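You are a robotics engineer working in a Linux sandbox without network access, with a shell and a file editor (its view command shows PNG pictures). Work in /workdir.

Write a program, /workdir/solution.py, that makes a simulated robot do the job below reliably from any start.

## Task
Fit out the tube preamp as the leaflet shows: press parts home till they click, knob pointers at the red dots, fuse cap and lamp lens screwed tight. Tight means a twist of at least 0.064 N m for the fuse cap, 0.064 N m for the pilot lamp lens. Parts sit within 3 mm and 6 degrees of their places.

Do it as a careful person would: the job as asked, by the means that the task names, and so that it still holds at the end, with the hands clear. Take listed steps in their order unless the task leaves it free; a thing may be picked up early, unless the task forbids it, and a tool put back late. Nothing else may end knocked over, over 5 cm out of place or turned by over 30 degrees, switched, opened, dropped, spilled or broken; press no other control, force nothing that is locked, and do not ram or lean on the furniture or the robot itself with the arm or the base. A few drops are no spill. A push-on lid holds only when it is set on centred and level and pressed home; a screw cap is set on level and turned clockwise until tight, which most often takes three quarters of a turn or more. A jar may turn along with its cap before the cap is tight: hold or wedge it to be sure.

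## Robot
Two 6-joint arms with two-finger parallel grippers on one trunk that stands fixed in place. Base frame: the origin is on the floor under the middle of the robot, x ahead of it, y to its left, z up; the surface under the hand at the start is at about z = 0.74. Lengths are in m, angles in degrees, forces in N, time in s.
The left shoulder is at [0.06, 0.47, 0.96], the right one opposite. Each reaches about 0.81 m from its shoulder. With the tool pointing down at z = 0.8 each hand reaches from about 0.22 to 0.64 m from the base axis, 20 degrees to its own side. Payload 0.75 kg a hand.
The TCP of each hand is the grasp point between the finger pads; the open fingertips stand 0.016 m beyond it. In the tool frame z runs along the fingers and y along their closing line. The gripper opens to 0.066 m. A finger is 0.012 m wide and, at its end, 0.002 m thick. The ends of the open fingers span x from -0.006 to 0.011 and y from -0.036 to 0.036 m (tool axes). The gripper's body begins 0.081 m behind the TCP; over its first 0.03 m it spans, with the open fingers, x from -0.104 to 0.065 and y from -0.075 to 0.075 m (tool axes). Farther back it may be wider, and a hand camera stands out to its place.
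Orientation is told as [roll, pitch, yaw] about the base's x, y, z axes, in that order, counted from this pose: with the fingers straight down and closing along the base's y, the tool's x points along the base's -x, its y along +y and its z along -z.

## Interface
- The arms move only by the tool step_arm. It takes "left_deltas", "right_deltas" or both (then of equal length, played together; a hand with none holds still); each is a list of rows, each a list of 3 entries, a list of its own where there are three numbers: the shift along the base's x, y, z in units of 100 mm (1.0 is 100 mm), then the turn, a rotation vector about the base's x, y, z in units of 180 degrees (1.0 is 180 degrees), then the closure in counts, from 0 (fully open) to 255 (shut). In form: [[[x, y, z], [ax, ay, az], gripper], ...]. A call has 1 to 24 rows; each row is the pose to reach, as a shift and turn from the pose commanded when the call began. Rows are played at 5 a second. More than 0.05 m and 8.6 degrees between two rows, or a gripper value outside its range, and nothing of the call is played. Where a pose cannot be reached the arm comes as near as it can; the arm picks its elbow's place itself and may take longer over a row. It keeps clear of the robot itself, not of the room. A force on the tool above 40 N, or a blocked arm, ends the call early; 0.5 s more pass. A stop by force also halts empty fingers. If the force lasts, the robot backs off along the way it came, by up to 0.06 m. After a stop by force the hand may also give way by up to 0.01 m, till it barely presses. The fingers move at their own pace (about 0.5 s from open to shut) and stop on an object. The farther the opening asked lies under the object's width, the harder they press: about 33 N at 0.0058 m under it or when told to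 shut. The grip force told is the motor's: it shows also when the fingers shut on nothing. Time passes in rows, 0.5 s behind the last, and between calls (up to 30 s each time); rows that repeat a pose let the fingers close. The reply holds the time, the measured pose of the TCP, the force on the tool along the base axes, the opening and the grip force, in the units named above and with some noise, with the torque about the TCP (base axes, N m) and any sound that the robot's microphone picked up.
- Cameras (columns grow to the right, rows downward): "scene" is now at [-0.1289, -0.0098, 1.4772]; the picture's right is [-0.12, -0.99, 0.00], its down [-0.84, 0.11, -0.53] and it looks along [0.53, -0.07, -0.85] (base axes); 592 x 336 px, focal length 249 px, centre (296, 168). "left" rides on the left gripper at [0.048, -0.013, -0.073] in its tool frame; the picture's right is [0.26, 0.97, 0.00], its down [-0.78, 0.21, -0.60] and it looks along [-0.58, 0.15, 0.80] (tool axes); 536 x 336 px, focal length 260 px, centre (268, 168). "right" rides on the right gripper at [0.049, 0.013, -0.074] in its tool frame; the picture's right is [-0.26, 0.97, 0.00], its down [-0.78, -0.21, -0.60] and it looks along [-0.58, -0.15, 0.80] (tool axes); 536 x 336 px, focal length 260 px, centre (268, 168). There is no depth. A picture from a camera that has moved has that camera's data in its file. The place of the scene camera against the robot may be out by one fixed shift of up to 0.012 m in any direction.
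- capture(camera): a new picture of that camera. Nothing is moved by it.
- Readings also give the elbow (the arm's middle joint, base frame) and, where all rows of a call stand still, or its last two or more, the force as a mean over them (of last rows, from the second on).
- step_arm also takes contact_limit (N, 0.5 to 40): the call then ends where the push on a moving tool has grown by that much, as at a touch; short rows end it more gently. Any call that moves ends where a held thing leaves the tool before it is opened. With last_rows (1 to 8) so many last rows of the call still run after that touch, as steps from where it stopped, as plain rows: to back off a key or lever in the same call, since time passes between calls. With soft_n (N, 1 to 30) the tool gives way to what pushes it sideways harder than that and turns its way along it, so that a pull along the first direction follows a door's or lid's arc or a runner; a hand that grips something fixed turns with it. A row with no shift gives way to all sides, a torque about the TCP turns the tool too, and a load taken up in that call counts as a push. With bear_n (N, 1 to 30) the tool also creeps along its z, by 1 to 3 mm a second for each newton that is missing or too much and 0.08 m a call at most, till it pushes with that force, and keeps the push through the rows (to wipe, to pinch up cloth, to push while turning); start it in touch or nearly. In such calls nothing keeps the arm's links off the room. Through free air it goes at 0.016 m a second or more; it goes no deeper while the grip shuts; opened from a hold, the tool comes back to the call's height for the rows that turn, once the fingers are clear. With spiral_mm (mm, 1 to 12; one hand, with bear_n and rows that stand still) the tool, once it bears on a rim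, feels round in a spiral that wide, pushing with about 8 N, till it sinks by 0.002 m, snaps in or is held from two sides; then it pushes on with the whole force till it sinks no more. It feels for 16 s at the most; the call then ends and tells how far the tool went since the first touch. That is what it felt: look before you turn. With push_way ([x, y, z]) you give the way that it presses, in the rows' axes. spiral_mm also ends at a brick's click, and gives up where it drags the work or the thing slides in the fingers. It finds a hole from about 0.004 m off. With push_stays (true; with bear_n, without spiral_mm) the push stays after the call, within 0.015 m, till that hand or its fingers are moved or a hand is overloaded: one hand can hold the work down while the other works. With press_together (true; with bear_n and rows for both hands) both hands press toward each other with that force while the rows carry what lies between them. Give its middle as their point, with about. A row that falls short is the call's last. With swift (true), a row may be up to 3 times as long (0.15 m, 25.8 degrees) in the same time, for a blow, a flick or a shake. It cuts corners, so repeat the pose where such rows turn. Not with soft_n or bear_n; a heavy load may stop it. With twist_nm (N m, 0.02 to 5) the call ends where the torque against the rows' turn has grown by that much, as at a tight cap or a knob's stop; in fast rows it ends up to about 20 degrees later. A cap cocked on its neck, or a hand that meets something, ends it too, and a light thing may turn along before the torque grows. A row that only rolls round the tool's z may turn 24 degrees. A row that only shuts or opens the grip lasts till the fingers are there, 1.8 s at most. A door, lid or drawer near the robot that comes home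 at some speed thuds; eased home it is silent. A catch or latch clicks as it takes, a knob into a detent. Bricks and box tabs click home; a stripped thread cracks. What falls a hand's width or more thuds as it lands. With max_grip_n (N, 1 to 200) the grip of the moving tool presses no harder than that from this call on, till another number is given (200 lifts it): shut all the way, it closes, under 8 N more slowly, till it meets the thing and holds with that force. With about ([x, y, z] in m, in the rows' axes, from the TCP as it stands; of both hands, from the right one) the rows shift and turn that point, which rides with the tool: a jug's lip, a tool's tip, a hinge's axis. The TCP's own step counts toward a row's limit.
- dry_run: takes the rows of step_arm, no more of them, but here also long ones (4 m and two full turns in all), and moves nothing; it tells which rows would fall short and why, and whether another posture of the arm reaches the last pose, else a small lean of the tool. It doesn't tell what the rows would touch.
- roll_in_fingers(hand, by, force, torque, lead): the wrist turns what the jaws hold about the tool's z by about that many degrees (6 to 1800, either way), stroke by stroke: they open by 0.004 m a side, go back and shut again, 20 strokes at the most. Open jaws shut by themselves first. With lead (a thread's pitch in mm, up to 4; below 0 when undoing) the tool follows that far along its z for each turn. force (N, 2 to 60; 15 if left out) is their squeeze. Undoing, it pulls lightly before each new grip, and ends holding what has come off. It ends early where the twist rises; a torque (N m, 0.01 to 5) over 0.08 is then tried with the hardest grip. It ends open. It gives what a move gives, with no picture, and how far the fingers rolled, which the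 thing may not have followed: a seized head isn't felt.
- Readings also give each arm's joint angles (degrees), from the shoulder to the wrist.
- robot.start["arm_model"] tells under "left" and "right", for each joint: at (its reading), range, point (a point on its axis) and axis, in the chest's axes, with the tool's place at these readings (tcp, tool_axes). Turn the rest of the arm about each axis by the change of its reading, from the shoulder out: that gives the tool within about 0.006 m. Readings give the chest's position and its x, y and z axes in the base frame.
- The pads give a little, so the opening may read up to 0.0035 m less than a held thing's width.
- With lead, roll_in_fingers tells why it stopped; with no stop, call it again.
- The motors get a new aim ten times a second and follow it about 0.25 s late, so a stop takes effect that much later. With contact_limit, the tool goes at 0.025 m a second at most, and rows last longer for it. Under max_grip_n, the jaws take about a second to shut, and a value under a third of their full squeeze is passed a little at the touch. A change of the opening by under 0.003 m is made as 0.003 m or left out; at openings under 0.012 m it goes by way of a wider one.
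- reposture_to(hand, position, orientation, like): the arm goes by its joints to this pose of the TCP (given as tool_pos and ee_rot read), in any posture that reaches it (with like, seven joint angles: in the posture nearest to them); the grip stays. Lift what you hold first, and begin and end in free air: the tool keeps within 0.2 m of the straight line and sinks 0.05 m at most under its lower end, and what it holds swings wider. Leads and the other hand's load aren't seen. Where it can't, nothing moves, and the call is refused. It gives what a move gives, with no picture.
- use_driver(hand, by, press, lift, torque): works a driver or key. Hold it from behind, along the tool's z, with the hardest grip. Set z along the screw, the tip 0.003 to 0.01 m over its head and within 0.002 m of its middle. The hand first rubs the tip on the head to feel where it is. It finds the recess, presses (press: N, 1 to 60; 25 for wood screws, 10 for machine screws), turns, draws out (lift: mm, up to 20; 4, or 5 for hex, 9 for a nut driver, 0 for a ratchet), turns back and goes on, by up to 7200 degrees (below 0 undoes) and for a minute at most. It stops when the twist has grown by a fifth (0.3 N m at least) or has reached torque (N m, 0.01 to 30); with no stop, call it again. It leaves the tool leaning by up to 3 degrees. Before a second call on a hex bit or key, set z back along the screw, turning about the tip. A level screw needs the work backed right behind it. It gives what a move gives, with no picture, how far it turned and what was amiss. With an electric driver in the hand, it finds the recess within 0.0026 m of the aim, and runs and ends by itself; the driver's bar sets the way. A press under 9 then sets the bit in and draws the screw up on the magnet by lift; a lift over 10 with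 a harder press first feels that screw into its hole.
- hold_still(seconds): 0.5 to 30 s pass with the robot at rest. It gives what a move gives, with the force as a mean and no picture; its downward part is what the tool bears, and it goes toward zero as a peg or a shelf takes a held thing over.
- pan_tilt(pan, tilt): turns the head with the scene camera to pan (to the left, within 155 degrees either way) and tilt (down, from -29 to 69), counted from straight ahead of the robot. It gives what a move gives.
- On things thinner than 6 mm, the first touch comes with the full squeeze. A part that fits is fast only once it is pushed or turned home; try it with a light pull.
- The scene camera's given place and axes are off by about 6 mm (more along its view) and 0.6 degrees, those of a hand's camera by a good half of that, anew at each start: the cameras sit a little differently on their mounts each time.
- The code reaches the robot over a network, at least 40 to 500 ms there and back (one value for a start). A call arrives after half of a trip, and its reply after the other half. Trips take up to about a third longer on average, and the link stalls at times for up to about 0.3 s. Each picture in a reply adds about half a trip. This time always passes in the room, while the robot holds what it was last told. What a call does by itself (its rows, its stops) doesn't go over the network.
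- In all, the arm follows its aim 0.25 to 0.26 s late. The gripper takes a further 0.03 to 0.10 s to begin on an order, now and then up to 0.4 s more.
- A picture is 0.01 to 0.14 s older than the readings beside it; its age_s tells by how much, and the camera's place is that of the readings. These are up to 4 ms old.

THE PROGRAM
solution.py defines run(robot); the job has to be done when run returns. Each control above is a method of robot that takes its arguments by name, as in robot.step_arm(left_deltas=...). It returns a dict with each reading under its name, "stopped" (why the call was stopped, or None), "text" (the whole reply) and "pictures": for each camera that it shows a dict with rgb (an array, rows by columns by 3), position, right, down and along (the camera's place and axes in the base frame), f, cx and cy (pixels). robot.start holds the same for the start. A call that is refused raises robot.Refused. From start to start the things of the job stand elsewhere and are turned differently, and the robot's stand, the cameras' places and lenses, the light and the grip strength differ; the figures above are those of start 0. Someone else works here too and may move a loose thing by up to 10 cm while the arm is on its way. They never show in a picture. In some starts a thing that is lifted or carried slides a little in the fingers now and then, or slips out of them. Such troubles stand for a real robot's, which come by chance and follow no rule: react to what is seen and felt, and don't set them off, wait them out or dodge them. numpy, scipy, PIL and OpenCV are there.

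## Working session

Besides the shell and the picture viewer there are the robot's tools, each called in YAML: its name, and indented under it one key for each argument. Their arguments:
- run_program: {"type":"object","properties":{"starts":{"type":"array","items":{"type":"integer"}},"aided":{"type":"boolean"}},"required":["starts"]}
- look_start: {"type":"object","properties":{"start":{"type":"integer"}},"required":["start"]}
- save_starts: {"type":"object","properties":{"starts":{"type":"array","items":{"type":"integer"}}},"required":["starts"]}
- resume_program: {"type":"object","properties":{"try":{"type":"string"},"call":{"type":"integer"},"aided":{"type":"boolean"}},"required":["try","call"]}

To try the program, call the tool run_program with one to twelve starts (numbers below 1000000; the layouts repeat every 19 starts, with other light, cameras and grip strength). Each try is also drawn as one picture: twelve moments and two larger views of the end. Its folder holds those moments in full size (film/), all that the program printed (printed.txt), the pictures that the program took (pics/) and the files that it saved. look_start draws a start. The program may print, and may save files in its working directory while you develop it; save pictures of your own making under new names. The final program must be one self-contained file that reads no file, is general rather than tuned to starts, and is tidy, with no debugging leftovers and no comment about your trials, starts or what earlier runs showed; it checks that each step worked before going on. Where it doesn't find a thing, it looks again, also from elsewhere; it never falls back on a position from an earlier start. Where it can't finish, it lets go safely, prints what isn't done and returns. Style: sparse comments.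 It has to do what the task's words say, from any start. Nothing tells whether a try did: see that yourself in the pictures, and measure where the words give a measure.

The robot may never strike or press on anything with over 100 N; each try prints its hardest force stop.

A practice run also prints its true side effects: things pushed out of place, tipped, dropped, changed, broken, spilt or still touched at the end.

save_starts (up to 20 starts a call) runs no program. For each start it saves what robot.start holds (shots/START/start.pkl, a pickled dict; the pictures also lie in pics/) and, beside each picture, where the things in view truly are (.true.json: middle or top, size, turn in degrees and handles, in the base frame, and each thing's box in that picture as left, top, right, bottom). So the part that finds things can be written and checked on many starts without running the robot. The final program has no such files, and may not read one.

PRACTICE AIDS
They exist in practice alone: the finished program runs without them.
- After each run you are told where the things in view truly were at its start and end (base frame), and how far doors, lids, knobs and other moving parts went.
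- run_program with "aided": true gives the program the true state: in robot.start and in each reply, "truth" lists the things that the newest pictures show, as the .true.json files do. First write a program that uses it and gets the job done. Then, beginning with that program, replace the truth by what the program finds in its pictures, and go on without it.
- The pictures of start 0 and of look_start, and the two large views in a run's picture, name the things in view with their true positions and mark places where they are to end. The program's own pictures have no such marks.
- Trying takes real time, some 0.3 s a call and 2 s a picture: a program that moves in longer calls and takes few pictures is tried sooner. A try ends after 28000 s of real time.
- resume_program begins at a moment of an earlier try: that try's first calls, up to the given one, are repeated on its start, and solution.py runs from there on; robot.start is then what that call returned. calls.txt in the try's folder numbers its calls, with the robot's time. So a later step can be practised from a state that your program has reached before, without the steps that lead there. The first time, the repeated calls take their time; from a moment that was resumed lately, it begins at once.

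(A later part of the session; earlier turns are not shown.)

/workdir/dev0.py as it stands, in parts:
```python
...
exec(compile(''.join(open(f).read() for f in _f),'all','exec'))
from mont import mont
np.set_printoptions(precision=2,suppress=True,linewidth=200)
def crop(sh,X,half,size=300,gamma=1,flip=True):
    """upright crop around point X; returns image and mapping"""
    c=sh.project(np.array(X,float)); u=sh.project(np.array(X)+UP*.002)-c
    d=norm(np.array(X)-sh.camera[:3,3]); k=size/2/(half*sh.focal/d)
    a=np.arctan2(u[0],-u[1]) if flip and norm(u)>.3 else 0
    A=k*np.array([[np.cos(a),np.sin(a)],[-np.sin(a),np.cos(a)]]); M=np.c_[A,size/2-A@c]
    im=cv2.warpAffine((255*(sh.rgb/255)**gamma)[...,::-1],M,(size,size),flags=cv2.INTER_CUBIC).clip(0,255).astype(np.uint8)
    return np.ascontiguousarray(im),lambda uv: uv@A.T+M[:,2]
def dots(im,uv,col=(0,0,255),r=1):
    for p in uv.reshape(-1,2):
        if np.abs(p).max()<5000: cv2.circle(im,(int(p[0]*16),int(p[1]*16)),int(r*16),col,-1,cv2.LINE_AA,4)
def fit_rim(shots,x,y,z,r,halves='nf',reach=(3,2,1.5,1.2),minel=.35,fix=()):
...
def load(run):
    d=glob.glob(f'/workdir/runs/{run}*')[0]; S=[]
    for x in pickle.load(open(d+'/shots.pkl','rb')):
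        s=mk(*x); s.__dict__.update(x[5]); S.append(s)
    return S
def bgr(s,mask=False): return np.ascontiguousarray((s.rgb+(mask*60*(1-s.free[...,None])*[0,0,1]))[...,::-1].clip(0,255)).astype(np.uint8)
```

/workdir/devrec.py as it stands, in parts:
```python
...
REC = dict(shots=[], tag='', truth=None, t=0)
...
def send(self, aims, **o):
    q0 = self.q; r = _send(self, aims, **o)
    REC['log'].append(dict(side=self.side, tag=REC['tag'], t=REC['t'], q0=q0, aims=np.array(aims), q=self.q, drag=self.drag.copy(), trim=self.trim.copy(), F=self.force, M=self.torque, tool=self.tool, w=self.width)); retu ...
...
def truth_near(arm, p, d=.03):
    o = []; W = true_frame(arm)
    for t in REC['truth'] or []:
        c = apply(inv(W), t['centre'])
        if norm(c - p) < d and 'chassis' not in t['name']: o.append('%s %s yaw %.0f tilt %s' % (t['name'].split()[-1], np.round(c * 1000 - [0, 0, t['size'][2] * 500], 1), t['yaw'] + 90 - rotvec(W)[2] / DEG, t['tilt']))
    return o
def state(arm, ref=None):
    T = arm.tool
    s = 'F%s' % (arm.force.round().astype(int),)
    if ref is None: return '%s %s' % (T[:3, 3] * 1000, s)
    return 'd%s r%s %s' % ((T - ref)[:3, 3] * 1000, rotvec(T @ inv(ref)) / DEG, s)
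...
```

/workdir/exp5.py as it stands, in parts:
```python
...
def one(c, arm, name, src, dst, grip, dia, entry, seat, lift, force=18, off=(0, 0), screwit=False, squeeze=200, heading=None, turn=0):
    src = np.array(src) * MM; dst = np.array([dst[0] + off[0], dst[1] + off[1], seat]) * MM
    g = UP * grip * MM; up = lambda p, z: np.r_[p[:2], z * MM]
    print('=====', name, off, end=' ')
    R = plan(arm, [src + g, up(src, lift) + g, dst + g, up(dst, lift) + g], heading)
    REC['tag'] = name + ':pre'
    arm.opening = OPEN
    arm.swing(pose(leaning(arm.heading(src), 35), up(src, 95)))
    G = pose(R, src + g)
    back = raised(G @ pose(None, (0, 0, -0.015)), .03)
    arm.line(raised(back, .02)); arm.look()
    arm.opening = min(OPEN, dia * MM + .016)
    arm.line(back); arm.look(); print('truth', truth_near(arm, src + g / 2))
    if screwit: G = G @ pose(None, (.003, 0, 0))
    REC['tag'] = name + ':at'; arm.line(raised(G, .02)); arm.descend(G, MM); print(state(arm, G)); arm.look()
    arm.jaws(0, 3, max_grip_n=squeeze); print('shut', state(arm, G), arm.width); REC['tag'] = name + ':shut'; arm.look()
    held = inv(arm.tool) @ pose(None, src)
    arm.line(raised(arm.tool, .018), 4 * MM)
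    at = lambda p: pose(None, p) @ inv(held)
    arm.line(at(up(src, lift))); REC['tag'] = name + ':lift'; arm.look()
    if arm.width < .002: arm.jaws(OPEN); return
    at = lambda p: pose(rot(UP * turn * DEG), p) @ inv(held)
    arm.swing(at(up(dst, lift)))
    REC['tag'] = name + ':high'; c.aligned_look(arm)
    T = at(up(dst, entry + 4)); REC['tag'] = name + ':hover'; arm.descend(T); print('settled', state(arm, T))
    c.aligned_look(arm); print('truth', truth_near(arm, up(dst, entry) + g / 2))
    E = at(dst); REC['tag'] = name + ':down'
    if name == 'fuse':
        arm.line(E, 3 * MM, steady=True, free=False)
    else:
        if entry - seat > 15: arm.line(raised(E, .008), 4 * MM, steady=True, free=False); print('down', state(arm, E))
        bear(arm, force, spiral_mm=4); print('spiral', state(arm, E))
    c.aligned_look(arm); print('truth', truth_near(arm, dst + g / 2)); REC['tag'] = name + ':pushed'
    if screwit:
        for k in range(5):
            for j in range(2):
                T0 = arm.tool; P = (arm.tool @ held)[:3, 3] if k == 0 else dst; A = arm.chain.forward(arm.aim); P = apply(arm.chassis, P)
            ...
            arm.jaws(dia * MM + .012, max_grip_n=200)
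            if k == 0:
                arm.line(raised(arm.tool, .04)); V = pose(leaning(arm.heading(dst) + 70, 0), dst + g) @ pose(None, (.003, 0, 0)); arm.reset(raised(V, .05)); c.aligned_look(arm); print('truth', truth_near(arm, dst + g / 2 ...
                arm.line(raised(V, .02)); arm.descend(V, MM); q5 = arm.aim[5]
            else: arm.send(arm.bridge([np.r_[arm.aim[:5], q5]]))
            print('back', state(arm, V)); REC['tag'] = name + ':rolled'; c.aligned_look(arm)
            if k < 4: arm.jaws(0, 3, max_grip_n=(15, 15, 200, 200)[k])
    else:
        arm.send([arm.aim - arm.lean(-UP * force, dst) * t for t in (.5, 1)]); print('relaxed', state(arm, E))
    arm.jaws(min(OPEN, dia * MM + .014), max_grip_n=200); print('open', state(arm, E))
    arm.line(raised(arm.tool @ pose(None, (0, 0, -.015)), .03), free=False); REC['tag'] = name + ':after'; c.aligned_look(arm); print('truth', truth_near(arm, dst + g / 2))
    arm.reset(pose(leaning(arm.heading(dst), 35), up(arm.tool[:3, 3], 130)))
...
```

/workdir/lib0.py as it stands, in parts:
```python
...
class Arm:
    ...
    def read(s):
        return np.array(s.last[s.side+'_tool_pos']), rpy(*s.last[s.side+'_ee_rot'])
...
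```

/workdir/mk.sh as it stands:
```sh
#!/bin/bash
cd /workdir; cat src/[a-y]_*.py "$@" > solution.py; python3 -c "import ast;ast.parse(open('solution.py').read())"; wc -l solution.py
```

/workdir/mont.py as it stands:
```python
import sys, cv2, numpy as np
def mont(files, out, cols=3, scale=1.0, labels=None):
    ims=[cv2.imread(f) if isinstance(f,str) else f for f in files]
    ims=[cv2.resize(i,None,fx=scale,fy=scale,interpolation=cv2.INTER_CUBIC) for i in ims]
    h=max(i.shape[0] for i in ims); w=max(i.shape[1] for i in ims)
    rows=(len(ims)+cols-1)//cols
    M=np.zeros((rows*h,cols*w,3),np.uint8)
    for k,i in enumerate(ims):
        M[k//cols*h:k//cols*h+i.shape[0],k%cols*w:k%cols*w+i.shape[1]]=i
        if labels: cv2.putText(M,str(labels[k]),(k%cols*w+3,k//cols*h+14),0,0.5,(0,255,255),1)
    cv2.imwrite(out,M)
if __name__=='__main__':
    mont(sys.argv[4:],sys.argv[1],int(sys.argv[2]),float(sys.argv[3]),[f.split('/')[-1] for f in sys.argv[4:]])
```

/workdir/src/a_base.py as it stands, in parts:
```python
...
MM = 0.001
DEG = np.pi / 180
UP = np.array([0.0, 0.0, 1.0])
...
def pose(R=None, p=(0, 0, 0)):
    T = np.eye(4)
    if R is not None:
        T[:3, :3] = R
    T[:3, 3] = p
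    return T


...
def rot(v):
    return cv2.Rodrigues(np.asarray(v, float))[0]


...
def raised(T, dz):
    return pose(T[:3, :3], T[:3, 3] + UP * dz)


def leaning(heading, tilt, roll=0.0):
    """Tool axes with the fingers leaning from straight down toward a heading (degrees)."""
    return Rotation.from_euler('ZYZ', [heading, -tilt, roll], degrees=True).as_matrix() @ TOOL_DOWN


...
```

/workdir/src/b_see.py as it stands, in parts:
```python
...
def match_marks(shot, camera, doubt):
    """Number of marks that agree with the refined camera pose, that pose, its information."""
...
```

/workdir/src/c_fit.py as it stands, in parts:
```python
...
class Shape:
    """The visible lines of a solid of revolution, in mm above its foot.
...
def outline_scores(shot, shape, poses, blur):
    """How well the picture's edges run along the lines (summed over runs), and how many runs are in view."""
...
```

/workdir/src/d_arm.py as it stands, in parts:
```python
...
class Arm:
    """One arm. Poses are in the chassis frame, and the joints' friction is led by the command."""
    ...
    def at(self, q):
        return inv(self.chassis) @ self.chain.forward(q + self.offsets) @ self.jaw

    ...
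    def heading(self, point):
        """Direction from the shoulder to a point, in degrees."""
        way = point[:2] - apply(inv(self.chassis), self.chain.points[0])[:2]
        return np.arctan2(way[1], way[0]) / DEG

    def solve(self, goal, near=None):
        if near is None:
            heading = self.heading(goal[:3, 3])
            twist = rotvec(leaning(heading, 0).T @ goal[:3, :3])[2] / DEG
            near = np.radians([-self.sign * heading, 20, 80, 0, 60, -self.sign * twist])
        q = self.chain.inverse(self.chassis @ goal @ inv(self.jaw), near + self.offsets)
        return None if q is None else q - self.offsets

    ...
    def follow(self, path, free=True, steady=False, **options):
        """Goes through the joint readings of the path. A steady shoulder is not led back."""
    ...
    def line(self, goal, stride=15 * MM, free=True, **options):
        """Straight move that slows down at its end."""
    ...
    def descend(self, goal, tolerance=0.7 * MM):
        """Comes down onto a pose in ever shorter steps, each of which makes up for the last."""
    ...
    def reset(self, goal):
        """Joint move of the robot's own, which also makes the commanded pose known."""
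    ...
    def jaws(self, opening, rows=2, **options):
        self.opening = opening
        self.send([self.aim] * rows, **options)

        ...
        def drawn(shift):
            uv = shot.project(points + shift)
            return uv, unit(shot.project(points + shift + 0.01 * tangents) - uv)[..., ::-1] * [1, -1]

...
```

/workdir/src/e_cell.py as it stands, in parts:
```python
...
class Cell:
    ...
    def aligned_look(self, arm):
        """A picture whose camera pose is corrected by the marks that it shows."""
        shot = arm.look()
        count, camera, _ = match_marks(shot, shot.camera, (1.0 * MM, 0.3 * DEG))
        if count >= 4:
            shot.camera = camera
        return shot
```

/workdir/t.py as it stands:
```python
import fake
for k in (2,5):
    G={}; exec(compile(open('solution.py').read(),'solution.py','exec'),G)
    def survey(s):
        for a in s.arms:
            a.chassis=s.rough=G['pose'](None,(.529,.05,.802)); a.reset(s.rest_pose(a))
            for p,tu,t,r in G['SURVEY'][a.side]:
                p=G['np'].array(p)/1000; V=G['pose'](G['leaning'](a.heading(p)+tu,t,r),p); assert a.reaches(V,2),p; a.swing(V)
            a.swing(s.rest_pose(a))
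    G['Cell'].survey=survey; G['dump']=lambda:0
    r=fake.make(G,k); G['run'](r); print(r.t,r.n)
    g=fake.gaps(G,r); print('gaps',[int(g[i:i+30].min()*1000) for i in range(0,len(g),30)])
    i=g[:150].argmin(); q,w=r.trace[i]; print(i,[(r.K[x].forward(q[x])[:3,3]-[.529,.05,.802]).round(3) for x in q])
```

```bash
cd /workdir && cat > t2.py <<'EOF'
from dev0 import *
for k in range(19):
    class R: start=pickle.load(open(f'shots/{k}/start.pkl','rb'))
    T=json.load(open(glob.glob(f'shots/{k}/pics/*scene*.true.json')[0])); T=T if isinstance(T,list) else T['things']
    t=[t for t in T if 'chassis' in t['name']][0]; W=pose(rot(UP*(t['yaw']+90)*DEG),(t['centre'][0],t['centre'][1],.802))
    a=Arm(R,'right',W); o=[]
    for p in((-58,-83,22),(-58,-83,60),(-58,-131,38),(88,-335,-31)):
        p=np.array(p)*MM
        for tilt in range(0,20):
            q=a.solve(pose(leaning(a.heading(p),tilt),p))
            if q is not None: break
        o.append((tilt,int(q[2]/DEG),int(q[4]/DEG),int(q[1]/DEG)))
    print(k,W[:2,3]*1000,o,(a.chain.points[0]*1000).round())
print(a.chain.limits/DEG, a.chain.points*1000, a.chain.tool)
EOF
python3 t2.py
```

```text
0 [519.  61.] [(1, 25, 87, 65), (2, 22, 91, 63), (0, 50, 78, 51), (0, 47, 72, 59)] [  60. -470.  912.]
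1 [525.  53.] [(0, 22, 90, 67), (2, 25, 90, 62), (0, 50, 78, 51), (0, 41, 75, 62)] [  60. -470.  912.]
2 [529.  50.] [(0, 21, 90, 67), (2, 24, 90, 62), (0, 50, 78, 51), (0, 39, 76, 63)] [  60. -470.  912.]
3 [539.  56.] [(4, 25, 85, 65), (5, 22, 89, 63), (0, 41, 82, 56), (4, 30, 77, 68)] [  60. -470.  912.]
4 [525.  57.] [(1, 21, 89, 67), (3, 24, 89, 62), (0, 46, 79, 53), (2, 30, 79, 67)] [  60. -470.  912.]
5 [529.  50.] [(0, 21, 90, 67), (2, 24, 90, 62), (0, 49, 78, 51), (0, 39, 76, 63)] [  60. -470.  912.]
6 [529.  50.] [(0, 20, 91, 67), (2, 24, 91, 62), (0, 49, 78, 51), (0, 39, 76, 63)] [  60. -470.  912.]
7 [529.  50.] [(0, 21, 90, 67), (2, 24, 90, 62), (0, 49, 78, 51), (0, 39, 76, 63)] [  60. -470.  912.]
8 [515.  29.] [(0, 45, 78, 55), (0, 42, 84, 53), (0, 62, 72, 45), (0, 52, 70, 57)] [  60. -470.  912.]
9 [528.  61.] [(2, 21, 88, 67), (4, 24, 88, 62), (0, 46, 79, 53), (0, 46, 73, 60)] [  60. -470.  912.]
10 [533.  64.] [(4, 24, 85, 66), (5, 20, 89, 64), (0, 43, 81, 55), (0, 42, 75, 62)] [  60. -470.  912.]
11 [529.  50.] [(0, 21, 91, 67), (2, 24, 91, 62), (0, 49, 78, 51), (0, 39, 76, 63)] [  60. -470.  912.]
12 [529.  60.] [(2, 21, 88, 67), (4, 24, 88, 62), (0, 46, 79, 53), (0, 45, 73, 60)] [  60. -470.  912.]
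13 [529.  50.] [(0, 21, 90, 67), (2, 24, 90, 62), (0, 50, 78, 51), (0, 39, 76, 63)] [  60. -470.  912.]
14 [529.  50.] [(0, 21, 90, 67), (2, 24, 91, 62), (0, 49, 78, 51), (0, 39, 76, 63)] [  60. -470.  912.]
15 [523.  64.] [(2, 23, 87, 66), (4, 26, 88, 61), (0, 47, 79, 52), (0, 44, 74, 61)] [  60. -470.  912.]
16 [529.  50.] [(0, 21, 90, 67), (2, 24, 90, 62), (0, 49, 78, 51), (0, 39, 76, 63)] [  60. -470.  912.]
17 [520.  58.] [(0, 20, 91, 68), (2, 24, 91, 62), (0, 49, 78, 51), (0, 34, 79, 66)] [  60. -470.  912.]
18 [539.  55.] [(3, 21, 88, 67), (5, 24, 87, 62), (0, 42, 81, 55), (2, 30, 79, 68)] [  60. -470.  912.]
[[-174.  174.]
 [-103.   69.]
 [  20.  177.]
 [-174.  174.]
 [-104.  125.]
 [-174.  174.]] [[  59.91 -469.71  912.1 ]
 [  59.91 -469.71  960.1 ]
 [ 126.4  -507.83 1256.2 ]
 [ 294.18 -603.96 1205.3 ]
 [ 378.07 -652.08 1179.9 ]
 [ 375.47 -650.58 1075.2 ]] [[-1.    0.   -0.02  0.37]
 [ 0.    1.    0.01 -0.65]
 [ 0.02  0.01 -1.    0.98]
 [ 0.    0.    0.    1.  ]]
```

```bash
cd /workdir && python3 - <<'EOF'
s=open('exp5.py').read()
a=s.index("    if screwit:\n        for k in range(5)"); b=s.index("    else:\n        arm.send([arm.aim - arm.lean")
s=s[:a]+'''    if screwit:
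        arm.drag[1] = 1; h0 = arm.heading(dst)
        for k in range(7):
            T0 = arm.tool; P = (T0 @ held)[:3, 3]; q = arm.q; path = []
            for a in range(1, 13):
                q = arm.solve(raised(pose(None, P) @ pose(rot(-UP * a * 7.5 * DEG)) @ pose(None, -P) @ T0, -.004), q); path.append(q)
            arm.follow(path, False, twist_nm=.12); print('turned', state(arm, T0), arm.torque * 100, arm.width, (arm.tool @ held - pose(None, dst))[:3, 3] * 1000)
            c.aligned_look(arm); print('truth', truth_near(arm, dst + g / 2))
            arm.jaws(dia * MM + .014, max_grip_n=200)
            V = at(dst)
            if k == 0: arm.line(raised(arm.tool, .03), free=False); arm.reset(raised(V, .05)); c.aligned_look(arm); print('truth', truth_near(arm, dst + g / 2))
            else: arm.line(raised(arm.tool, .012), free=False); arm.line(raised(V, .012))
            arm.descend(V, MM)
            print('back', state(arm, V)); REC['tag'] = name + ':rolled'; c.aligned_look(arm)
            if k < 6: arm.jaws(0, 3, max_grip_n=(15, 15, 15, 15, 200, 200)[k])
'''+s[b:]
s=s.replace("    if screwit: G = G @ pose(None, (.003, 0, 0))\n","    if screwit: G = G @ pose(None, (.0015, 0, 0))\n")
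s=s.replace("    REC['tag'] = name + ':pre'\n","    if screwit: R = leaning(arm.heading(src), 12); turn = arm.heading(dst) + 45 - arm.heading(src)\n    REC['tag'] = name + ':pre'\n")
open('exp5.py','w').write(s)
EOF
./mk.sh exp5.py devrec.py; python3 t.py 2>&1 | grep -v "^truth" | cut -c1-130 | grep -v "^d\|^shut\|^sett\|^open\|^relax\|^spir" | tail -20
```

```text
802 solution.py
turned d[ 1.6  1.4 -6.6] r[ -0.5  -0.2 -90.1] F[0 0 0] [0 0 0] 0.02 [ 2.   1.3 -8. ]
back d[ 3.2  1.2 -1.4] r[ 0.4 -0.2 -0.3] F[0 0 0]
===== lens (0, 0) tilt 4 heading 33
turned d[-2.4 -1.1 -6.9] r[ -0.5  -0.1 -90.1] F[0 0 0] [0 0 0] 0.02 [2.  0.2 5.4]
back d[-1.6 -3.1 -7.7] r[-0.5  0.8 -0.2] F[0 0 0]
turned d[-1.5 -1.1 -5. ] r[ -0.2  -0.2 -90.1] F[0 0 0] [0 0 0] 0.02 [ -2.4  -2.4 -12.7]
back d[ 2.1  0.4 -1.7] r[ 0.3 -0.  -0.2] F[0 0 0]
turned d[-2.5 -1.7 -6.8] r[ -0.5  -0.2 -90.1] F[0 0 0] [0 0 0] 0.02 [ 0.5  0.1 -8.6]
back d[ 2.8  1.  -1.6] r[ 0.5 -0.2 -0.3] F[0 0 0]
turned d[-2.3 -1.4 -6.8] r[ -0.5  -0.2 -90.1] F[0 0 0] [0 0 0] 0.02 [ 1.4  1.  -8.4]
back d[ 2.8  1.  -1.6] r[ 0.5 -0.2 -0.3] F[0 0 0]
turned d[-2.3 -1.4 -6.8] r[ -0.5  -0.2 -90.1] F[0 0 0] [0 0 0] 0.02 [ 1.4  1.  -8.4]
back d[ 2.8  1.  -1.6] r[ 0.5 -0.2 -0.3] F[0 0 0]
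turned d[-2.3 -1.4 -6.8] r[ -0.5  -0.2 -90.1] F[0 0 0] [0 0 0] 0.02 [ 1.4  1.  -8.4]
back d[ 2.8  1.  -1.6] r[ 0.5 -0.2 -0.3] F[0 0 0]
turned d[-2.3 -1.4 -6.8] r[ -0.5  -0.2 -90.1] F[0 0 0] [0 0 0] 0.02 [ 1.4  1.  -8.4]
back d[ 2.8  1.  -1.6] r[ 0.5 -0.2 -0.3] F[0 0 0]
481.3000000000002 310
gaps [92, 92, 32, 3, 138, 210, 114, 181, 393, 164, 143, 233, 113, 232, 251, 246, 464, 244, 239, 245, 244, 243, 242, 249, 242, 242,
102 [array([-0.1, -0. ,  0.1]), array([-0.2, -0.1,  0.2])]
```

run_program:
  starts: [2,5]
  aided: true

```text
start 2: the program ran to its end; ended at 308 s after 231 calls; force stops 0; side effects: none; picture: runs/011_start2/film.png
truly, at the start (base frame, m): preamp chassis middle [0.529, 0.05, 0.808], turned -90.0 degrees; small vacuum tube middle [0.489, 0.35, 0.788], turned -90.0 degrees; tube shield middle [0.679, -0.165, 0.783], turned -90.0 degrees; small vacuum tube middle [0.489, 0.285, 0.788], turned -90.0 degrees; tube shield middle [0.679, -0.225, 0.783], turned -90.0 degrees; small vacuum tube middle [0.549, 0.35, 0.788], turned -90.0 degrees; tube shield middle [0.617, -0.165, 0.783], turned -90.0 degrees; small vacuum tube middle [0.549, 0.285, 0.788], turned -90.0 degrees; tube shield middle [0.617, -0.225, 0.783], turned -90.0 degrees; input transformer middle [0.619, 0.355, 0.788], turned -90.0 degrees; input transformer middle [0.619, 0.28, 0.788], turned -90.0 degrees; large rectifier tube middle [0.682, 0.318, 0.8], turned -90.0 degrees; gain knob middle [0.544, -0.165, 0.761], turned -90.0 degrees; level knob middle [0.544, -0.225, 0.761], turned -90.0 degrees; gain knob middle [0.479, -0.165, 0.761], turned -90.0 degrees; level knob middle [0.479, -0.225, 0.761], turned -90.0 degrees
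truly, at the end (base frame, m): preamp chassis middle [0.529, 0.05, 0.808], turned -90.0 degrees; ceramic fuse middle [0.479, -0.285, 0.768], turned -90.0 degrees; small vacuum tube middle [0.489, 0.35, 0.788], turned -90.0 degrees; tube shield middle [0.679, -0.165, 0.783], turned -90.0 degrees; small vacuum tube middle [0.577, 0.077, 0.812], turned -101.0 degrees; tube shield middle [0.679, -0.225, 0.783], turned -90.0 degrees; small vacuum tube middle [0.531, 0.128, 0.832], turned -69.0 degrees; tube shield middle [0.617, -0.165, 0.783], turned -90.0 degrees; small vacuum tube middle [0.576, -0.001, 0.812], turned -120.0 degrees; tube shield middle [0.617, -0.225, 0.783], turned -90.0 degrees; input transformer middle [0.614, 0.228, 0.771], turned 88.0 degrees; input transformer middle [0.572, 0.129, 0.824], turned -174.0 degrees; large rectifier tube middle [0.705, 0.047, 0.768], turned 36.0 degrees; gain knob middle [0.544, -0.165, 0.761], turned -90.0 degrees; level knob middle [0.544, -0.225, 0.761], turned -90.0 degrees; gain knob middle [0.479, -0.165, 0.761], turned -90.0 degrees
  1.5] yaw 4 tilt 0']
   [197 xfmr:pushed] heard: pop
relaxed d[ 5.4 -5.7 16.7] r[-2.1 -4.7  0.5] F[ 6 -4 -7]
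open d[ 7.2 -6.7 20.5] r[-2.4 -5.3  0.5] F[ 4 -3 -7]
truth []
===== tube (-2, 0) tilt 18 heading -33
truth ['tube [ 20. 235. -43.] yaw 0 tilt 0']
d[ 0.2 -0.6  0.9] r[0.  0.1 0. ] F[-11   4   3]
shut d[ 0.7 -0.2  0.9] r[0.  0.1 0. ] F[-5  0  3] 0.0189
settled d[-0.1 -0.1  0.9] r[0.  0.  0.1] F[ 4 -4  3]
truth ['tube [  0. -22.  14.] yaw -1 tilt 1']
   [226 tube:down] STOP the left tool went since the first touch: [0.0013, 0.0012, -0.0069] / heard: snap / stopped in row 2 (left hand): it sank and bears again, or is held from two sides; the commanded pose is now the measured one
spiral d[ 1.9 -0.1 -1.1] r[-0.6 -1.1  0.2] F[-11  12  -1]
truth ['tube [  2. -22.   1.] yaw -1 tilt 1']
   [228 tube:pushed] heard: pop
relaxed d[ 9.6 -7.1 24.3] r[-3.  -3.7  0.2] F[ 3 -2 -5]
open d[12.  -8.2 30.2] r[-3.3 -4.3  0.1] F[-1  2 -5]
truth []
===== tube (2, 2) tilt 8 heading -32
truth ['tube [-40. 235. -43.] yaw 0 tilt 0']
d[ 1.  -0.   0.2] r[ 0.  -0.2  0.1] F[1 0 4]
shut d[ 0.1 -0.5 -0.7] r[ 0.2 -0.2  0.1] F[1 0 4] 0.0192
settled d[-0.5  1.3 -4.4] r[ 0.1  0.2 -0. ] F[-9  9 -1]
truth ['tube [ 2. 32.  8.] yaw 0 tilt 1']
   [265 tube:down] STOP the left tool went since the first touch: [-0.0024, -0.0016, -0.0075] / heard: snap / stopped in row 2 (left hand): it sank and bears again, or is held from two sides; the commanded pose is now the measured one
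spiral d[-2.  -1.7 -0.9] r[-0.9 -1.   0.5] F[ 15 -14   4]
truth ['tube [ 2. 28.  1.] yaw -1 tilt 0']
   [266 tube:pushed] heard: pop
relaxed d[ 5.1 -7.5 18.3] r[-2.5 -2.9  0.5] F[ 5 -5 -5]
open d[ 5.7 -7.8 20.7] r[-2.7 -3.1  0.5] F[ 12 -10  -5]
truth []
===== tube (0, -3) tilt 0 heading -26
truth ['tube [ 20. 300. -43.] yaw 0 tilt 0']
d[ 0.5 -0.7 -0.8] r[-0.  -0.1  0.1] F[-10   4   3]
shut d[ 1.7 -0.2  0.1] r[ 0.  -0.3 -0.1] F[-13   4   2] 0.0192
settled d[-0.1  0.4 -3.3] r[0.1 0.1 0.1] F[ 7 -5  3]
truth ['tube [ 2. 76. 10.] yaw 20 tilt 0']
   [302 tube:down] STOP the left tool went since the first touch: [0.0006, 0.0015, -0.0073] / heard: snap / stopped in row 2 (left hand): it sank and bears again, or is held from two sides; the commanded pose is now the measured one
spiral d[-0.1  2.1 -1.7] r[-0.4 -0.9  1.2] F[-19  14  -2]
truth ['tube [ 3. 78.  1.] yaw 21 tilt 2']
relaxed d[-0.3  2.  -1.4] r[-0.4 -0.9  1.1] F[ -8   6 -18]
open d[ 6.2 -3.  18.1] r[-2.  -2.9  1.1] F[ 3 -2 -6]
truth ['tube [ 2. 78.  1.] yaw 21 tilt 0']

start 5: the program ran to its end; ended at 489 s after 343 calls; force stops 0; side effects: none; picture: runs/011_start5/film.png
truly, at the start (base frame, m): preamp chassis middle [0.529, 0.05, 0.808], turned -90.0 degrees; small vacuum tube middle [0.489, 0.35, 0.788], turned -90.0 degrees; tube shield middle [0.679, -0.165, 0.783], turned -90.0 degrees; small vacuum tube middle [0.489, 0.285, 0.788], turned -90.0 degrees; tube shield middle [0.679, -0.225, 0.783], turned -90.0 degrees; small vacuum tube middle [0.549, 0.35, 0.788], turned -90.0 degrees; tube shield middle [0.617, -0.165, 0.783], turned -90.0 degrees; small vacuum tube middle [0.549, 0.285, 0.788], turned -90.0 degrees; tube shield middle [0.617, -0.225, 0.783], turned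 -90.0 degrees; input transformer middle [0.619, 0.355, 0.788], turned -90.0 degrees; input transformer middle [0.619, 0.28, 0.788], turned -90.0 degrees; large rectifier tube middle [0.682, 0.318, 0.8], turned -90.0 degrees; gain knob middle [0.544, -0.165, 0.761], turned -90.0 degrees; level knob middle [0.544, -0.225, 0.761], turned -90.0 degrees; gain knob middle [0.479, -0.165, 0.761], turned -90.0 degrees; level knob middle [0.479, -0.225, 0.761], turned -90.0 degrees
truly, at the end (base frame, m): preamp chassis middle [0.529, 0.05, 0.808], turned -90.0 degrees; ceramic fuse middle [0.472, -0.081, 0.818], turned -90.0 degrees; small vacuum tube middle [0.489, 0.35, 0.788], turned -90.0 degrees; tube shield middle [0.679, -0.165, 0.783], turned -90.0 degrees; small vacuum tube middle [0.489, 0.285, 0.788], turned -90.0 degrees; tube shield middle [0.679, -0.225, 0.783], turned -90.0 degrees; small vacuum tube middle [0.549, 0.35, 0.788], turned -90.0 degrees; tube shield middle [0.617, -0.165, 0.783], turned -90.0 degrees; small vacuum tube middle [0.549, 0.285, 0.788], turned -90.0 degrees; tube shield middle [0.617, -0.225, 0.783], turned -90.0 degrees; input transformer middle [0.619, 0.355, 0.788], turned -90.0 degrees; input transformer middle [0.619, 0.28, 0.788], turned -90.0 degrees; large rectifier tube middle [0.682, 0.318, 0.8], turned -90.0 degrees; gain knob middle [0.544, -0.165, 0.761], turned -90.0 degrees; level knob middle [0.544, -0.225, 0.761], turned -90.0 degrees; gain knob middle [0.477, 0.108, 0.816], turned 117.0 degrees
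5   4] [30. -9.  4.] 0.0197 [-1.7 -0.2 -0.9]
truth ['fuse [ -58. -131.   -0.] yaw 0 tilt 0']
back d[-0.6 -0.3  0. ] r[0.  0.3 0. ] F[-8 -7  3]
turned d[-4.1  4.4 -0.4] r[ -0.3  -0.  -89.5] F[-18 -15   5] [32. -4.  2.] 0.0197 [-1.6 -0.4 -1.7]
truth ['fuse [ -57. -131.   -0.] yaw 0 tilt 0']
back d[0.4 0.2 0.4] r[-0.2 -0.2  0.2] F[5 4 4]
turned d[-2.8  3.1 -0.4] r[ -0.3  -0.  -90.1] F[-13 -12   5] [17.  8.  5.] 0.0196 [-0.4 -0.5 -0.7]
truth ['fuse [ -57. -131.   -0.] yaw 0 tilt 0']
back d[ 0.3  0.4 -1.6] r[ 0.2 -0.1  0. ] F[-3 -3  1]
turned d[-2.4  2.5 -0.4] r[  0.3  -0.  -90. ] F[-13 -15   5] [33.  4.  6.] 0.0196 [ 0.1 -0.3 -1.9]
truth ['fuse [ -58. -131.   -0.] yaw 0 tilt 0']
back d[ 0.6 -0.3 -1.9] r[-0.  -0.1  0.1] F[2 1 2]
open d[ 0.3 -0.4 -2.2] r[-0.   0.   0.1] F[1 1 2]
truth ['fuse [ -58. -131.   -0.] yaw 0 tilt 0']
===== lens (0, 0) tilt 6 heading 32
truth []
d[ 0.3 -0.4  0.7] r[-0.  -0.1 -0.2] F[2 1 4]
shut d[ 0.3 -1.4 -0.3] r[ 0.2 -0.   0.4] F[-3  0  6] 0.019
settled d[ 0.4  0.3 -1. ] r[-0.  -0.3  0.2] F[-4 -4  3]
truth []
   [370 lens:down] STOP the right tool went since the first touch: [-0.0023, -0.0002, -0.003] / stopped in row 2 (right hand): it sank and bears again, or is held from two sides; the commanded pose is now the measured one
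spiral d[-1.3  0.9  0.4] r[ 0.7 -0.7  0. ] F[2 2 1]
truth []
turned d[-1.2  1.3 -0.1] r[ -1.1  -1.2 -90.5] F[-14 -20  -8] [51.  2.  1.] 0.019 [0.9 1.3 0.2]
truth []
truth []
back d[-0.2  0.3 -2.4] r[0.1 0.1 0.1] F[0 0 1]
turned d[-3.8  2.3  0.3] r[  0.3   0.2 -89.9] F[-13 -16   3] [36. -7.  3.] 0.0194 [-1.5  1.6 -2.7]
truth []
back d[0.1 0.6 1.1] r[ 0.1  0.1 -0.1] F[-15 -14   2]
turned d[-1.3  0.1 -0.1] r[  0.5   0.1 -89.5] F[-14 -16   3] [15. -7.  4.] 0.0194 [1.1 1.4 1.5]
truth []
back d[ 0.1 -0.7  0.4] r[-0.4  0.1  0. ] F[-18 -17   0]
turned d[-3.1  2.2 -0.1] r[  0.4   0.1 -89.7] F[-15 -17   5] [13. -9.  3.] 0.0194 [-0.9  1.6  0. ]
truth []
back d[-0.2 -0.2  0.9] r[-0.1 -0.   0.2] F[-3 -4  3]
turned d[-2.2  1.4 -0.2] r[  0.7   0.1 -89.7] F[-12 -15   1] [ 16. -14.   2.] 0.0194 [0.2 1.7 0.4]
truth []
back d[ 0.2 -0.1  0.6] r[-0.3  0.2  0.1] F[-18 -18   0]
turned d[-2.5  1.7 -0.3] r[  0.4  -0.  -89.7] F[-14 -16   3] [ 20. -17.   7.] 0.019 [-0.1  2.   0.2]
truth []
back d[0.6 0.3 1.1] r[ 0.1 -0.1 -0.2] F[3 3 4]
turned d[-2.2  1.  -0.4] r[  0.6  -0.1 -89.7] F[-7 -8  4] [15.  2.  3.] 0.019 [0.3 1.6 0.3]
truth []
back d[-0.4 -0.3 -3.2] r[ 0.   0.2 -0.1] F[6 7 2]
open d[-0.5 -0.8 -4. ] r[0.  0.2 0. ] F[7 7 4]
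truth []
```

```bash
cd /workdir && g() { sed -E 's/stopped in row [0-9]* \([a-z]* hand\)://; s/; the commanded pose is now the measured one//; s/the [a-z]* tool went since the first touch/went/' $1 | cut -c1-200; }; g runs/011_start2/printed.txt | sed -n 3,36p; echo; g runs/011_start5/printed.txt | sed -n 3,62p
```

```text
===== rect (0, 0) tilt 32 heading -27
truth ['tube [153. 268. -43.] yaw 0 tilt 0']
d[0.1 0.5 0. ] r[-0.2  0.1  0. ] F[-3  2  4]
shut d[-0.3  0.5 -1.1] r[-0.3  0.2  0.3] F[-8  2  3] 0.0282
settled d[ 0.5  0.2 -1.9] r[-0.   0.2  0.2] F[0 1 2]
truth ['tube [ 63. -22.  11.] yaw 1 tilt 1']
   [108 rect:down] STOP went: [-0.0007, 0.0004, -0.0023] / heard: snap /  it sank and bears again, or is held from two sides
spiral d[-0.3 -0.3 -2.7] r[-0.8 -2.6  1.6] F[ 13 -13   4]
truth ['tube [ 62. -22.   1.] yaw 2 tilt 0']
   [109 rect:pushed] heard: pop
relaxed d[10.1 -7.9 30. ] r[-3.2 -6.3  0.9] F[ 8 -8 -6]
open d[11.1 -9.3 33.4] r[-3.6 -6.6  0.9] F[ 1 -2 -7]
truth []
===== xfmr (2, 0) tilt 20 heading -27
truth ['transformer [ 90.  230.  -43.5] yaw 0 tilt 0']
d[0.1 0.4 0.4] r[ 0.1 -0.1  0. ] F[2 0 5]
shut d[-0.2  0.2  0.1] r[ 0.1 -0.  -0.1] F[-10   4   3] 0.0347
settled d[0.7 0.9 1.5] r[0.2 0.1 0.2] F[-11   9   1]
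truth ['transformer [65.  51.  13.5] yaw 0 tilt 1']
   [157 xfmr:down] went: [0.0006, 0.0002, -0.0012]
spiral d[ 3.  -0.3  4.9] r[-0.5 -1.7  1.3] F[-7  6  7]
truth ['transformer [67.  50.   8.5] yaw 0 tilt 7']
relaxed d[ 2.2 -7.9 14.7] r[-1.4 -3.1  0.5] F[ 17 -13  -6]
open d[ 3.4 -7.9 18. ] r[-1.6 -3.6  0.4] F[11 -8 -6]
truth []
===== xfmr (0, 2.5) tilt 8 heading -21
truth ['transformer [ 90.  305.  -43.5] yaw 0 tilt 0']
d[0.8 0.1 1.2] r[ 0.1 -0.1 -0.1] F[-15   3   3]
shut d[ 1.4 -1.   0.8] r[-0.  -0.2 -0.1] F[-7  1  4] 0.0347
settled d[-0.6 -0.8 -1.9] r[0.  0.2 0. ] F[-5  3 -1]
truth ['transformer [ 62.  116.   10.5] yaw 0 tilt 0']
   [196 xfmr:down] STOP went: [-0.0029, 0.0001, -0.0083] / heard: snap /  it sank and bears again, or is held from two sides
spiral d[-1.7 -1.7 -1.8] r[-1.3 -2.7  0.6] F[-7  4 -2]
truth ['transformer [ 62.  115.    1.5] yaw 4 tilt 0']

===== knob (0, 0) tilt 20 heading 22
truth []
d[0.7 0.  0.4] r[ 0.1 -0.2  0.5] F[-6 -3  4]
shut d[1.2 0.3 0.6] r[ 0.2 -0.4  0.5] F[-4 -2  5] 0.0
===== knob (2, 0) tilt 30 heading 45
truth ['knob [ -50.  -215.   -50.5] yaw 0 tilt 0']
d[-0.4  0.6 -0.6] r[0.  0.1 0.1] F[0 1 4]
shut d[-0.5  0.8 -0.7] r[ 0.3  0.2 -0. ] F[1 1 3] 0.0264
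settled d[ 0.2 -0.5  0.2] r[-0.4  0.3 -0.2] F[-15 -21   1]
truth ['knob [-62.   19.   16.5] yaw -1 tilt 1']
   [128 knob:down] STOP went: [0.0026, 0.0019, -0.0133] /  it sank and bears again, or is held from two sides
spiral d[ 5.   4.1 -5.9] r[ 1.6 -1.3  0.2] F[6 9 3]
truth ['knob [-61.   20.    2.5] yaw -5 tilt 6']
relaxed d[11.2 12.2 16.3] r[ 3.7 -3.3  0.4] F[ 4  4 -6]
open d[14.  15.6 27.8] r[ 5.1 -4.3  0.5] F[10 13 -5]
truth []
===== fuse (0, 0) tilt 0 heading 33
truth ['fuse [ -50. -335.  -50.] yaw 0 tilt 0']
d[-0.2 -0.9  1.1] r[-0.1  0.2 -0.2] F[-2 -1  4]
shut d[-0.4  0.2  0.1] r[-0.   0.1  0.3] F[0 2 4] 0.0053
settled d[-0.3  0.4 -3.6] r[-0.2  0.1  0. ] F[-5 -7 -2]
truth ['fuse [ -59. -131.   21.] yaw 0 tilt 0']
truth ['fuse [ -57. -131.   13.] yaw 0 tilt 1']
relaxed d[ 1.4 -0.3  1.2] r[ 0.3  0.1 -0.1] F[2 1 4]
open d[ 1.5 -0.3  0.7] r[ 0.1  0.1 -0.1] F[-3 -2  5]
truth ['fuse [ -58. -131.   -0.] yaw 0 tilt 0']
===== cap (0, 0) tilt 0 heading 32
truth []
d[-0.3 -0.2 -0.8] r[-0.1  0.1 -0. ] F[-5 -2  3]
shut d[-1.   0.4 -1. ] r[-0.3  0.2  0. ] F[-4 -1  2] 0.0197
settled d[-0.3  0.3 -3.3] r[0.  0.1 0.2] F[-3 -3  0]
truth ['fuse [ -58. -131.   -0.] yaw 0 tilt 0']
down d[ 0.1  0.2 10.7] r[ 0.1 -0.1  0. ] F[2 2 4]
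   [209 cap:down] STOP went: [0.0006, 0.0009, -0.0051] /  it sank and bears again, or is held from two sides
spiral d[ 1.   1.4 -2. ] r[ 0.   0.3 -0.3] F[1 1 1]
truth ['fuse [ -58. -131.   -0.] yaw 0 tilt 0']
turned d[-1.6  1.7 -0.1] r[ -1.7  -1.4 -90.4] F[-20 -21  -5] [ 56. -15.   7.] 0.0197 [ 0.8 -0.7 -2.1]
truth ['fuse [ -58. -131.   -0.] yaw 0 tilt 0']
truth ['fuse [ -58. -131.   -0.] yaw 0 tilt 0']
back d[-0.5 -0.8 -3.3] r[ 0.1  0.2 -0.3] F[6 5 2]
turned d[-4.4  4.8 -0.4] r[ -0.3   0.2 -89.5] F[-16 -15   5] [26. -8.  3.] 0.0197 [-2.3 -0.4 -3.9]
truth ['fuse [ -58. -131.   -0.] yaw 0 tilt 0']
back d[ 0.2  0.1 -0.4] r[0.1 0.  0.2] F[-12 -10   1]
turned d[-2.3  2.2 -0.2] r[ -0.3   0.1 -90. ] F[-16 -18   6] [17.  5.  5.] 0.0197 [ 0.3 -0.5  0.3]
truth ['fuse [ -58. -131.   -0.] yaw 0 tilt 0']
back d[ 0.4 -0.8  0.8] r[-0.2  0.1 -0.3] F[-5 -4  3]
turned d[-3.8  4.4 -0.2] r[ -0.2   0.2 -89.8] F[-15 -15   4] [30. -9.  4.] 0.0197 [-1.7 -0.2 -0.9]
truth ['fuse [ -58. -131.   -0.] yaw 0 tilt 0']
back d[-0.6 -0.3  0. ] r[0.  0.3 0. ] F[-8 -7  3]
turned d[-4.1  4.4 -0.4] r[ -0.3  -0.  -89.5] F[-18 -15   5] [32. -4.  2.] 0.0197 [-1.6 -0.4 -1.7]
truth ['fuse [ -57. -131.   -0.] yaw 0 tilt 0']
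back d[0.4 0.2 0.4] r[-0.2 -0.2  0.2] F[5 4 4]
turned d[-2.8  3.1 -0.4] r[ -0.3  -0.  -90.1] F[-13 -12   5] [17.  8.  5.] 0.0196 [-0.4 -0.5 -0.7]
truth ['fuse [ -57. -131.   -0.] yaw 0 tilt 0']
back d[ 0.3  0.4 -1.6] r[ 0.2 -0.1  0. ] F[-3 -3  1]
turned d[-2.4  2.5 -0.4] r[  0.3  -0.  -90. ] F[-13 -15   5] [33.  4.  6.] 0.0196 [ 0.1 -0.3 -1.9]
truth ['fuse [ -58. -131.   -0.] yaw 0 tilt 0']
back d[ 0.6 -0.3 -1.9] r[-0.  -0.1  0.1] F[2 1 2]
open d[ 0.3 -0.4 -2.2] r[-0.   0.   0.1] F[1 1 2]
truth ['fuse [ -58. -131.   -0.] yaw 0 tilt 0']
```

```bash
cd /workdir && cat > t2.py <<'EOF'
from dev0 import *
S=load('011_start5'); ims=[];lab=[]
for s in S:
    n,_,st=s.tag.partition(':')
    if n in('lens','cap') and st in('hover','down','pushed','rolled','after'):
        X={'lens':(-.058,-.083,.012),'cap':(-.058,-.131,.022)}[n]
        ims.append(crop(s,X,.028,170,.7)[0]); lab.append(s.tag)
mont(ims,'v/a.png',9,1,lab)
EOF
python3 t2.py
```

```text
(no output)
```

View /workdir/v/a.png

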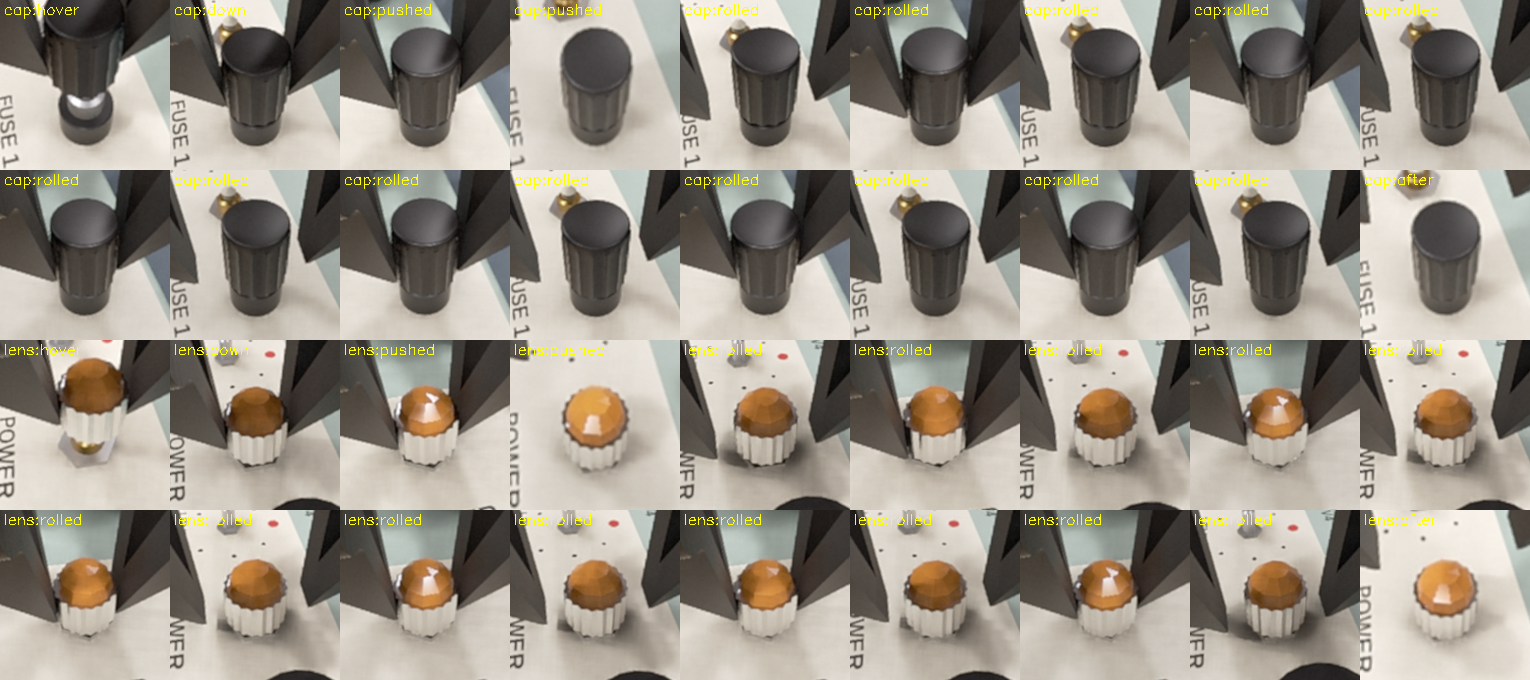

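```bash
cd /workdir && cat > t2.py <<'EOF'
from dev0 import *
from scipy.optimize import least_squares
S=load('011_start5'); ims=[];lab=[]
for s in S:
    n,_,st=s.tag.partition(':')
    if n=='cap' and st in('down','pushed','rolled','after'):
        cnt=match_marks(s,s.model,(1*MM,.3*DEG))[0]
        best=None
        P=np.array([pose(None,(-.058+dx*MM,-.131+dy*MM,z*MM)) for z in np.arange(34,44,.5) for dx in (-1,0,1) for dy in (-1,0,1)])
        sc,_=outline_scores(s,Shape([],[(0,9.3,'nf')]),P,1.); p=P[sc.argmax(),:3,3]/MM
        v=fit_rim([s],-58,-131,p[2],9.3,fix=(0,1)); print(s.tag,cnt,p,v,s.width)
        im,m=crop(s,(-.058,-.131,.027),.022,300,.55); dots(im,m(Shape([],[(0,v[0][3],'nf')]).drawn(s,pose(None,v[0][:3]*MM)[None])[1]));ims.append(im)
mont([ims[i] for i in (0,1,2,3,5,7,9,13,15,16)],'v/a.png',5,1)
EOF
python3 t2.py
```

```text
Traceback (most recent call last):
  File "/workdir/t2.py", line 11, in <module>
    v=fit_rim([s],-58,-131,p[2],9.3,fix=(0,1)); print(s.tag,cnt,p,v,s.width)
  File "/workdir/dev0.py", line 28, in fit_rim
    s=least_squares(f,v,loss='cauchy',f_scale=.25); v=s.x
      ^^^^^^^^^^^^^
NameError: name 'least_squares' is not defined
```

View /workdir/v/a.png

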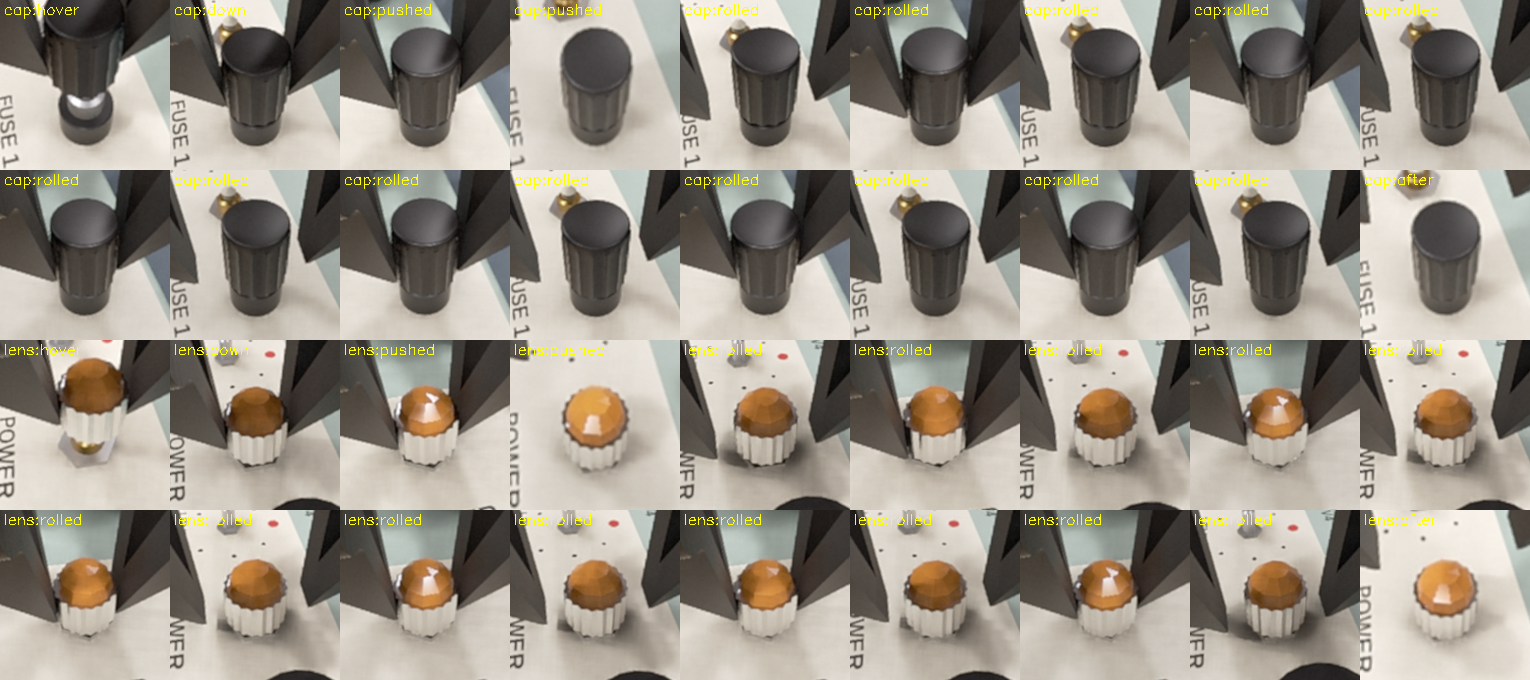

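```bash
cd /workdir && sed -i 's/^from mont import mont/from mont import mont\nfrom scipy.optimize import least_squares/' dev0.py && python3 t2.py
```

```text
cap:down 8 [ -58. -131.   39.] (array([ -58.  , -131.  ,   38.93,    9.42]), 1, np.float64(0.02)) 0.0196
cap:pushed 0 [ -57.  -131.    37.5] (array([ -58.  , -131.  ,   38.09,   10.18]), 1, np.float64(0.0)) 0.0197
cap:pushed 13 [ -57. -131.   38.] (array([ -58.  , -131.  ,   38.21,    9.78]), 1, np.float64(0.09)) 0.0347
cap:rolled 13 [ -58.  -132.    39.5] (array([ -58.  , -131.  ,   38.75,    9.45]), 1, np.float64(0.09)) 0.0347
cap:rolled 0 [ -57. -131.   38.] (array([ -58.  , -131.  ,   38.23,   10.06]), 1, np.float64(0.0)) 0.0197
cap:rolled 15 [ -58.  -132.    39.5] (array([ -58.  , -131.  ,   38.32,    9.67]), 1, np.float64(0.08)) 0.0348
cap:rolled 0 [ -59. -130.   39.] (array([ -58.  , -131.  ,   38.94,    9.29]), 1, np.float64(0.01)) 0.0197
cap:rolled 13 [ -58. -132.   39.] (array([ -58.  , -131.  ,   38.35,    9.43]), 1, np.float64(0.06)) 0.0348
cap:rolled 0 [ -57.  -131.    37.5] (array([ -58.  , -131.  ,   37.79,   10.05]), 1, np.float64(0.08)) 0.0197
cap:rolled 17 [ -58. -132.   39.] (array([ -58.  , -131.  ,   37.63,    9.9 ]), 1, np.float64(0.02)) 0.0348
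cap:rolled 0 [ -59. -130.   39.] (array([ -58.  , -131.  ,   38.64,    9.27]), 1, np.float64(0.02)) 0.0197
cap:rolled 18 [ -58.  -132.    38.5] (array([ -58.  , -131.  ,   37.98,    9.71]), 1, np.float64(0.06)) 0.0348
cap:rolled 0 [ -57. -131.   37.] (array([ -58.  , -131.  ,   37.43,   10.04]), 1, np.float64(0.08)) 0.0196
cap:rolled 13 [ -58.  -132.    38.5] (array([ -58.  , -131.  ,   37.6 ,    9.41]), 1, np.float64(0.06)) 0.0347
cap:rolled 0 [ -57.  -131.    36.5] (array([ -58.  , -131.  ,   36.83,   10.05]), 1, np.float64(0.07)) 0.0196
cap:rolled 17 [ -58.  -132.    38.5] (array([ -58.  , -131.  ,   37.52,    9.4 ]), 1, np.float64(0.05)) 0.0347
cap:after 20 [ -57. -131.   37.] (array([ -58.  , -131.  ,   36.95,    9.78]), 1, np.float64(0.05)) 0.0347
```

```bash
cd /workdir && cat > t2.py <<'EOF'
from dev0 import *
A=[s for s in load('011_start2') if s.tag.endswith(':pre')]; B=[s for s in load('011_start5') if s.tag.endswith(':pre')]
S=[A[0],A[2],A[6],B[0],B[2],B[4]]
mont([bgr(s) for s in S],'v/a.png',3,1.15,[s.tag for s in S])
EOF
python3 t2.py
```

```text
(no output)
```

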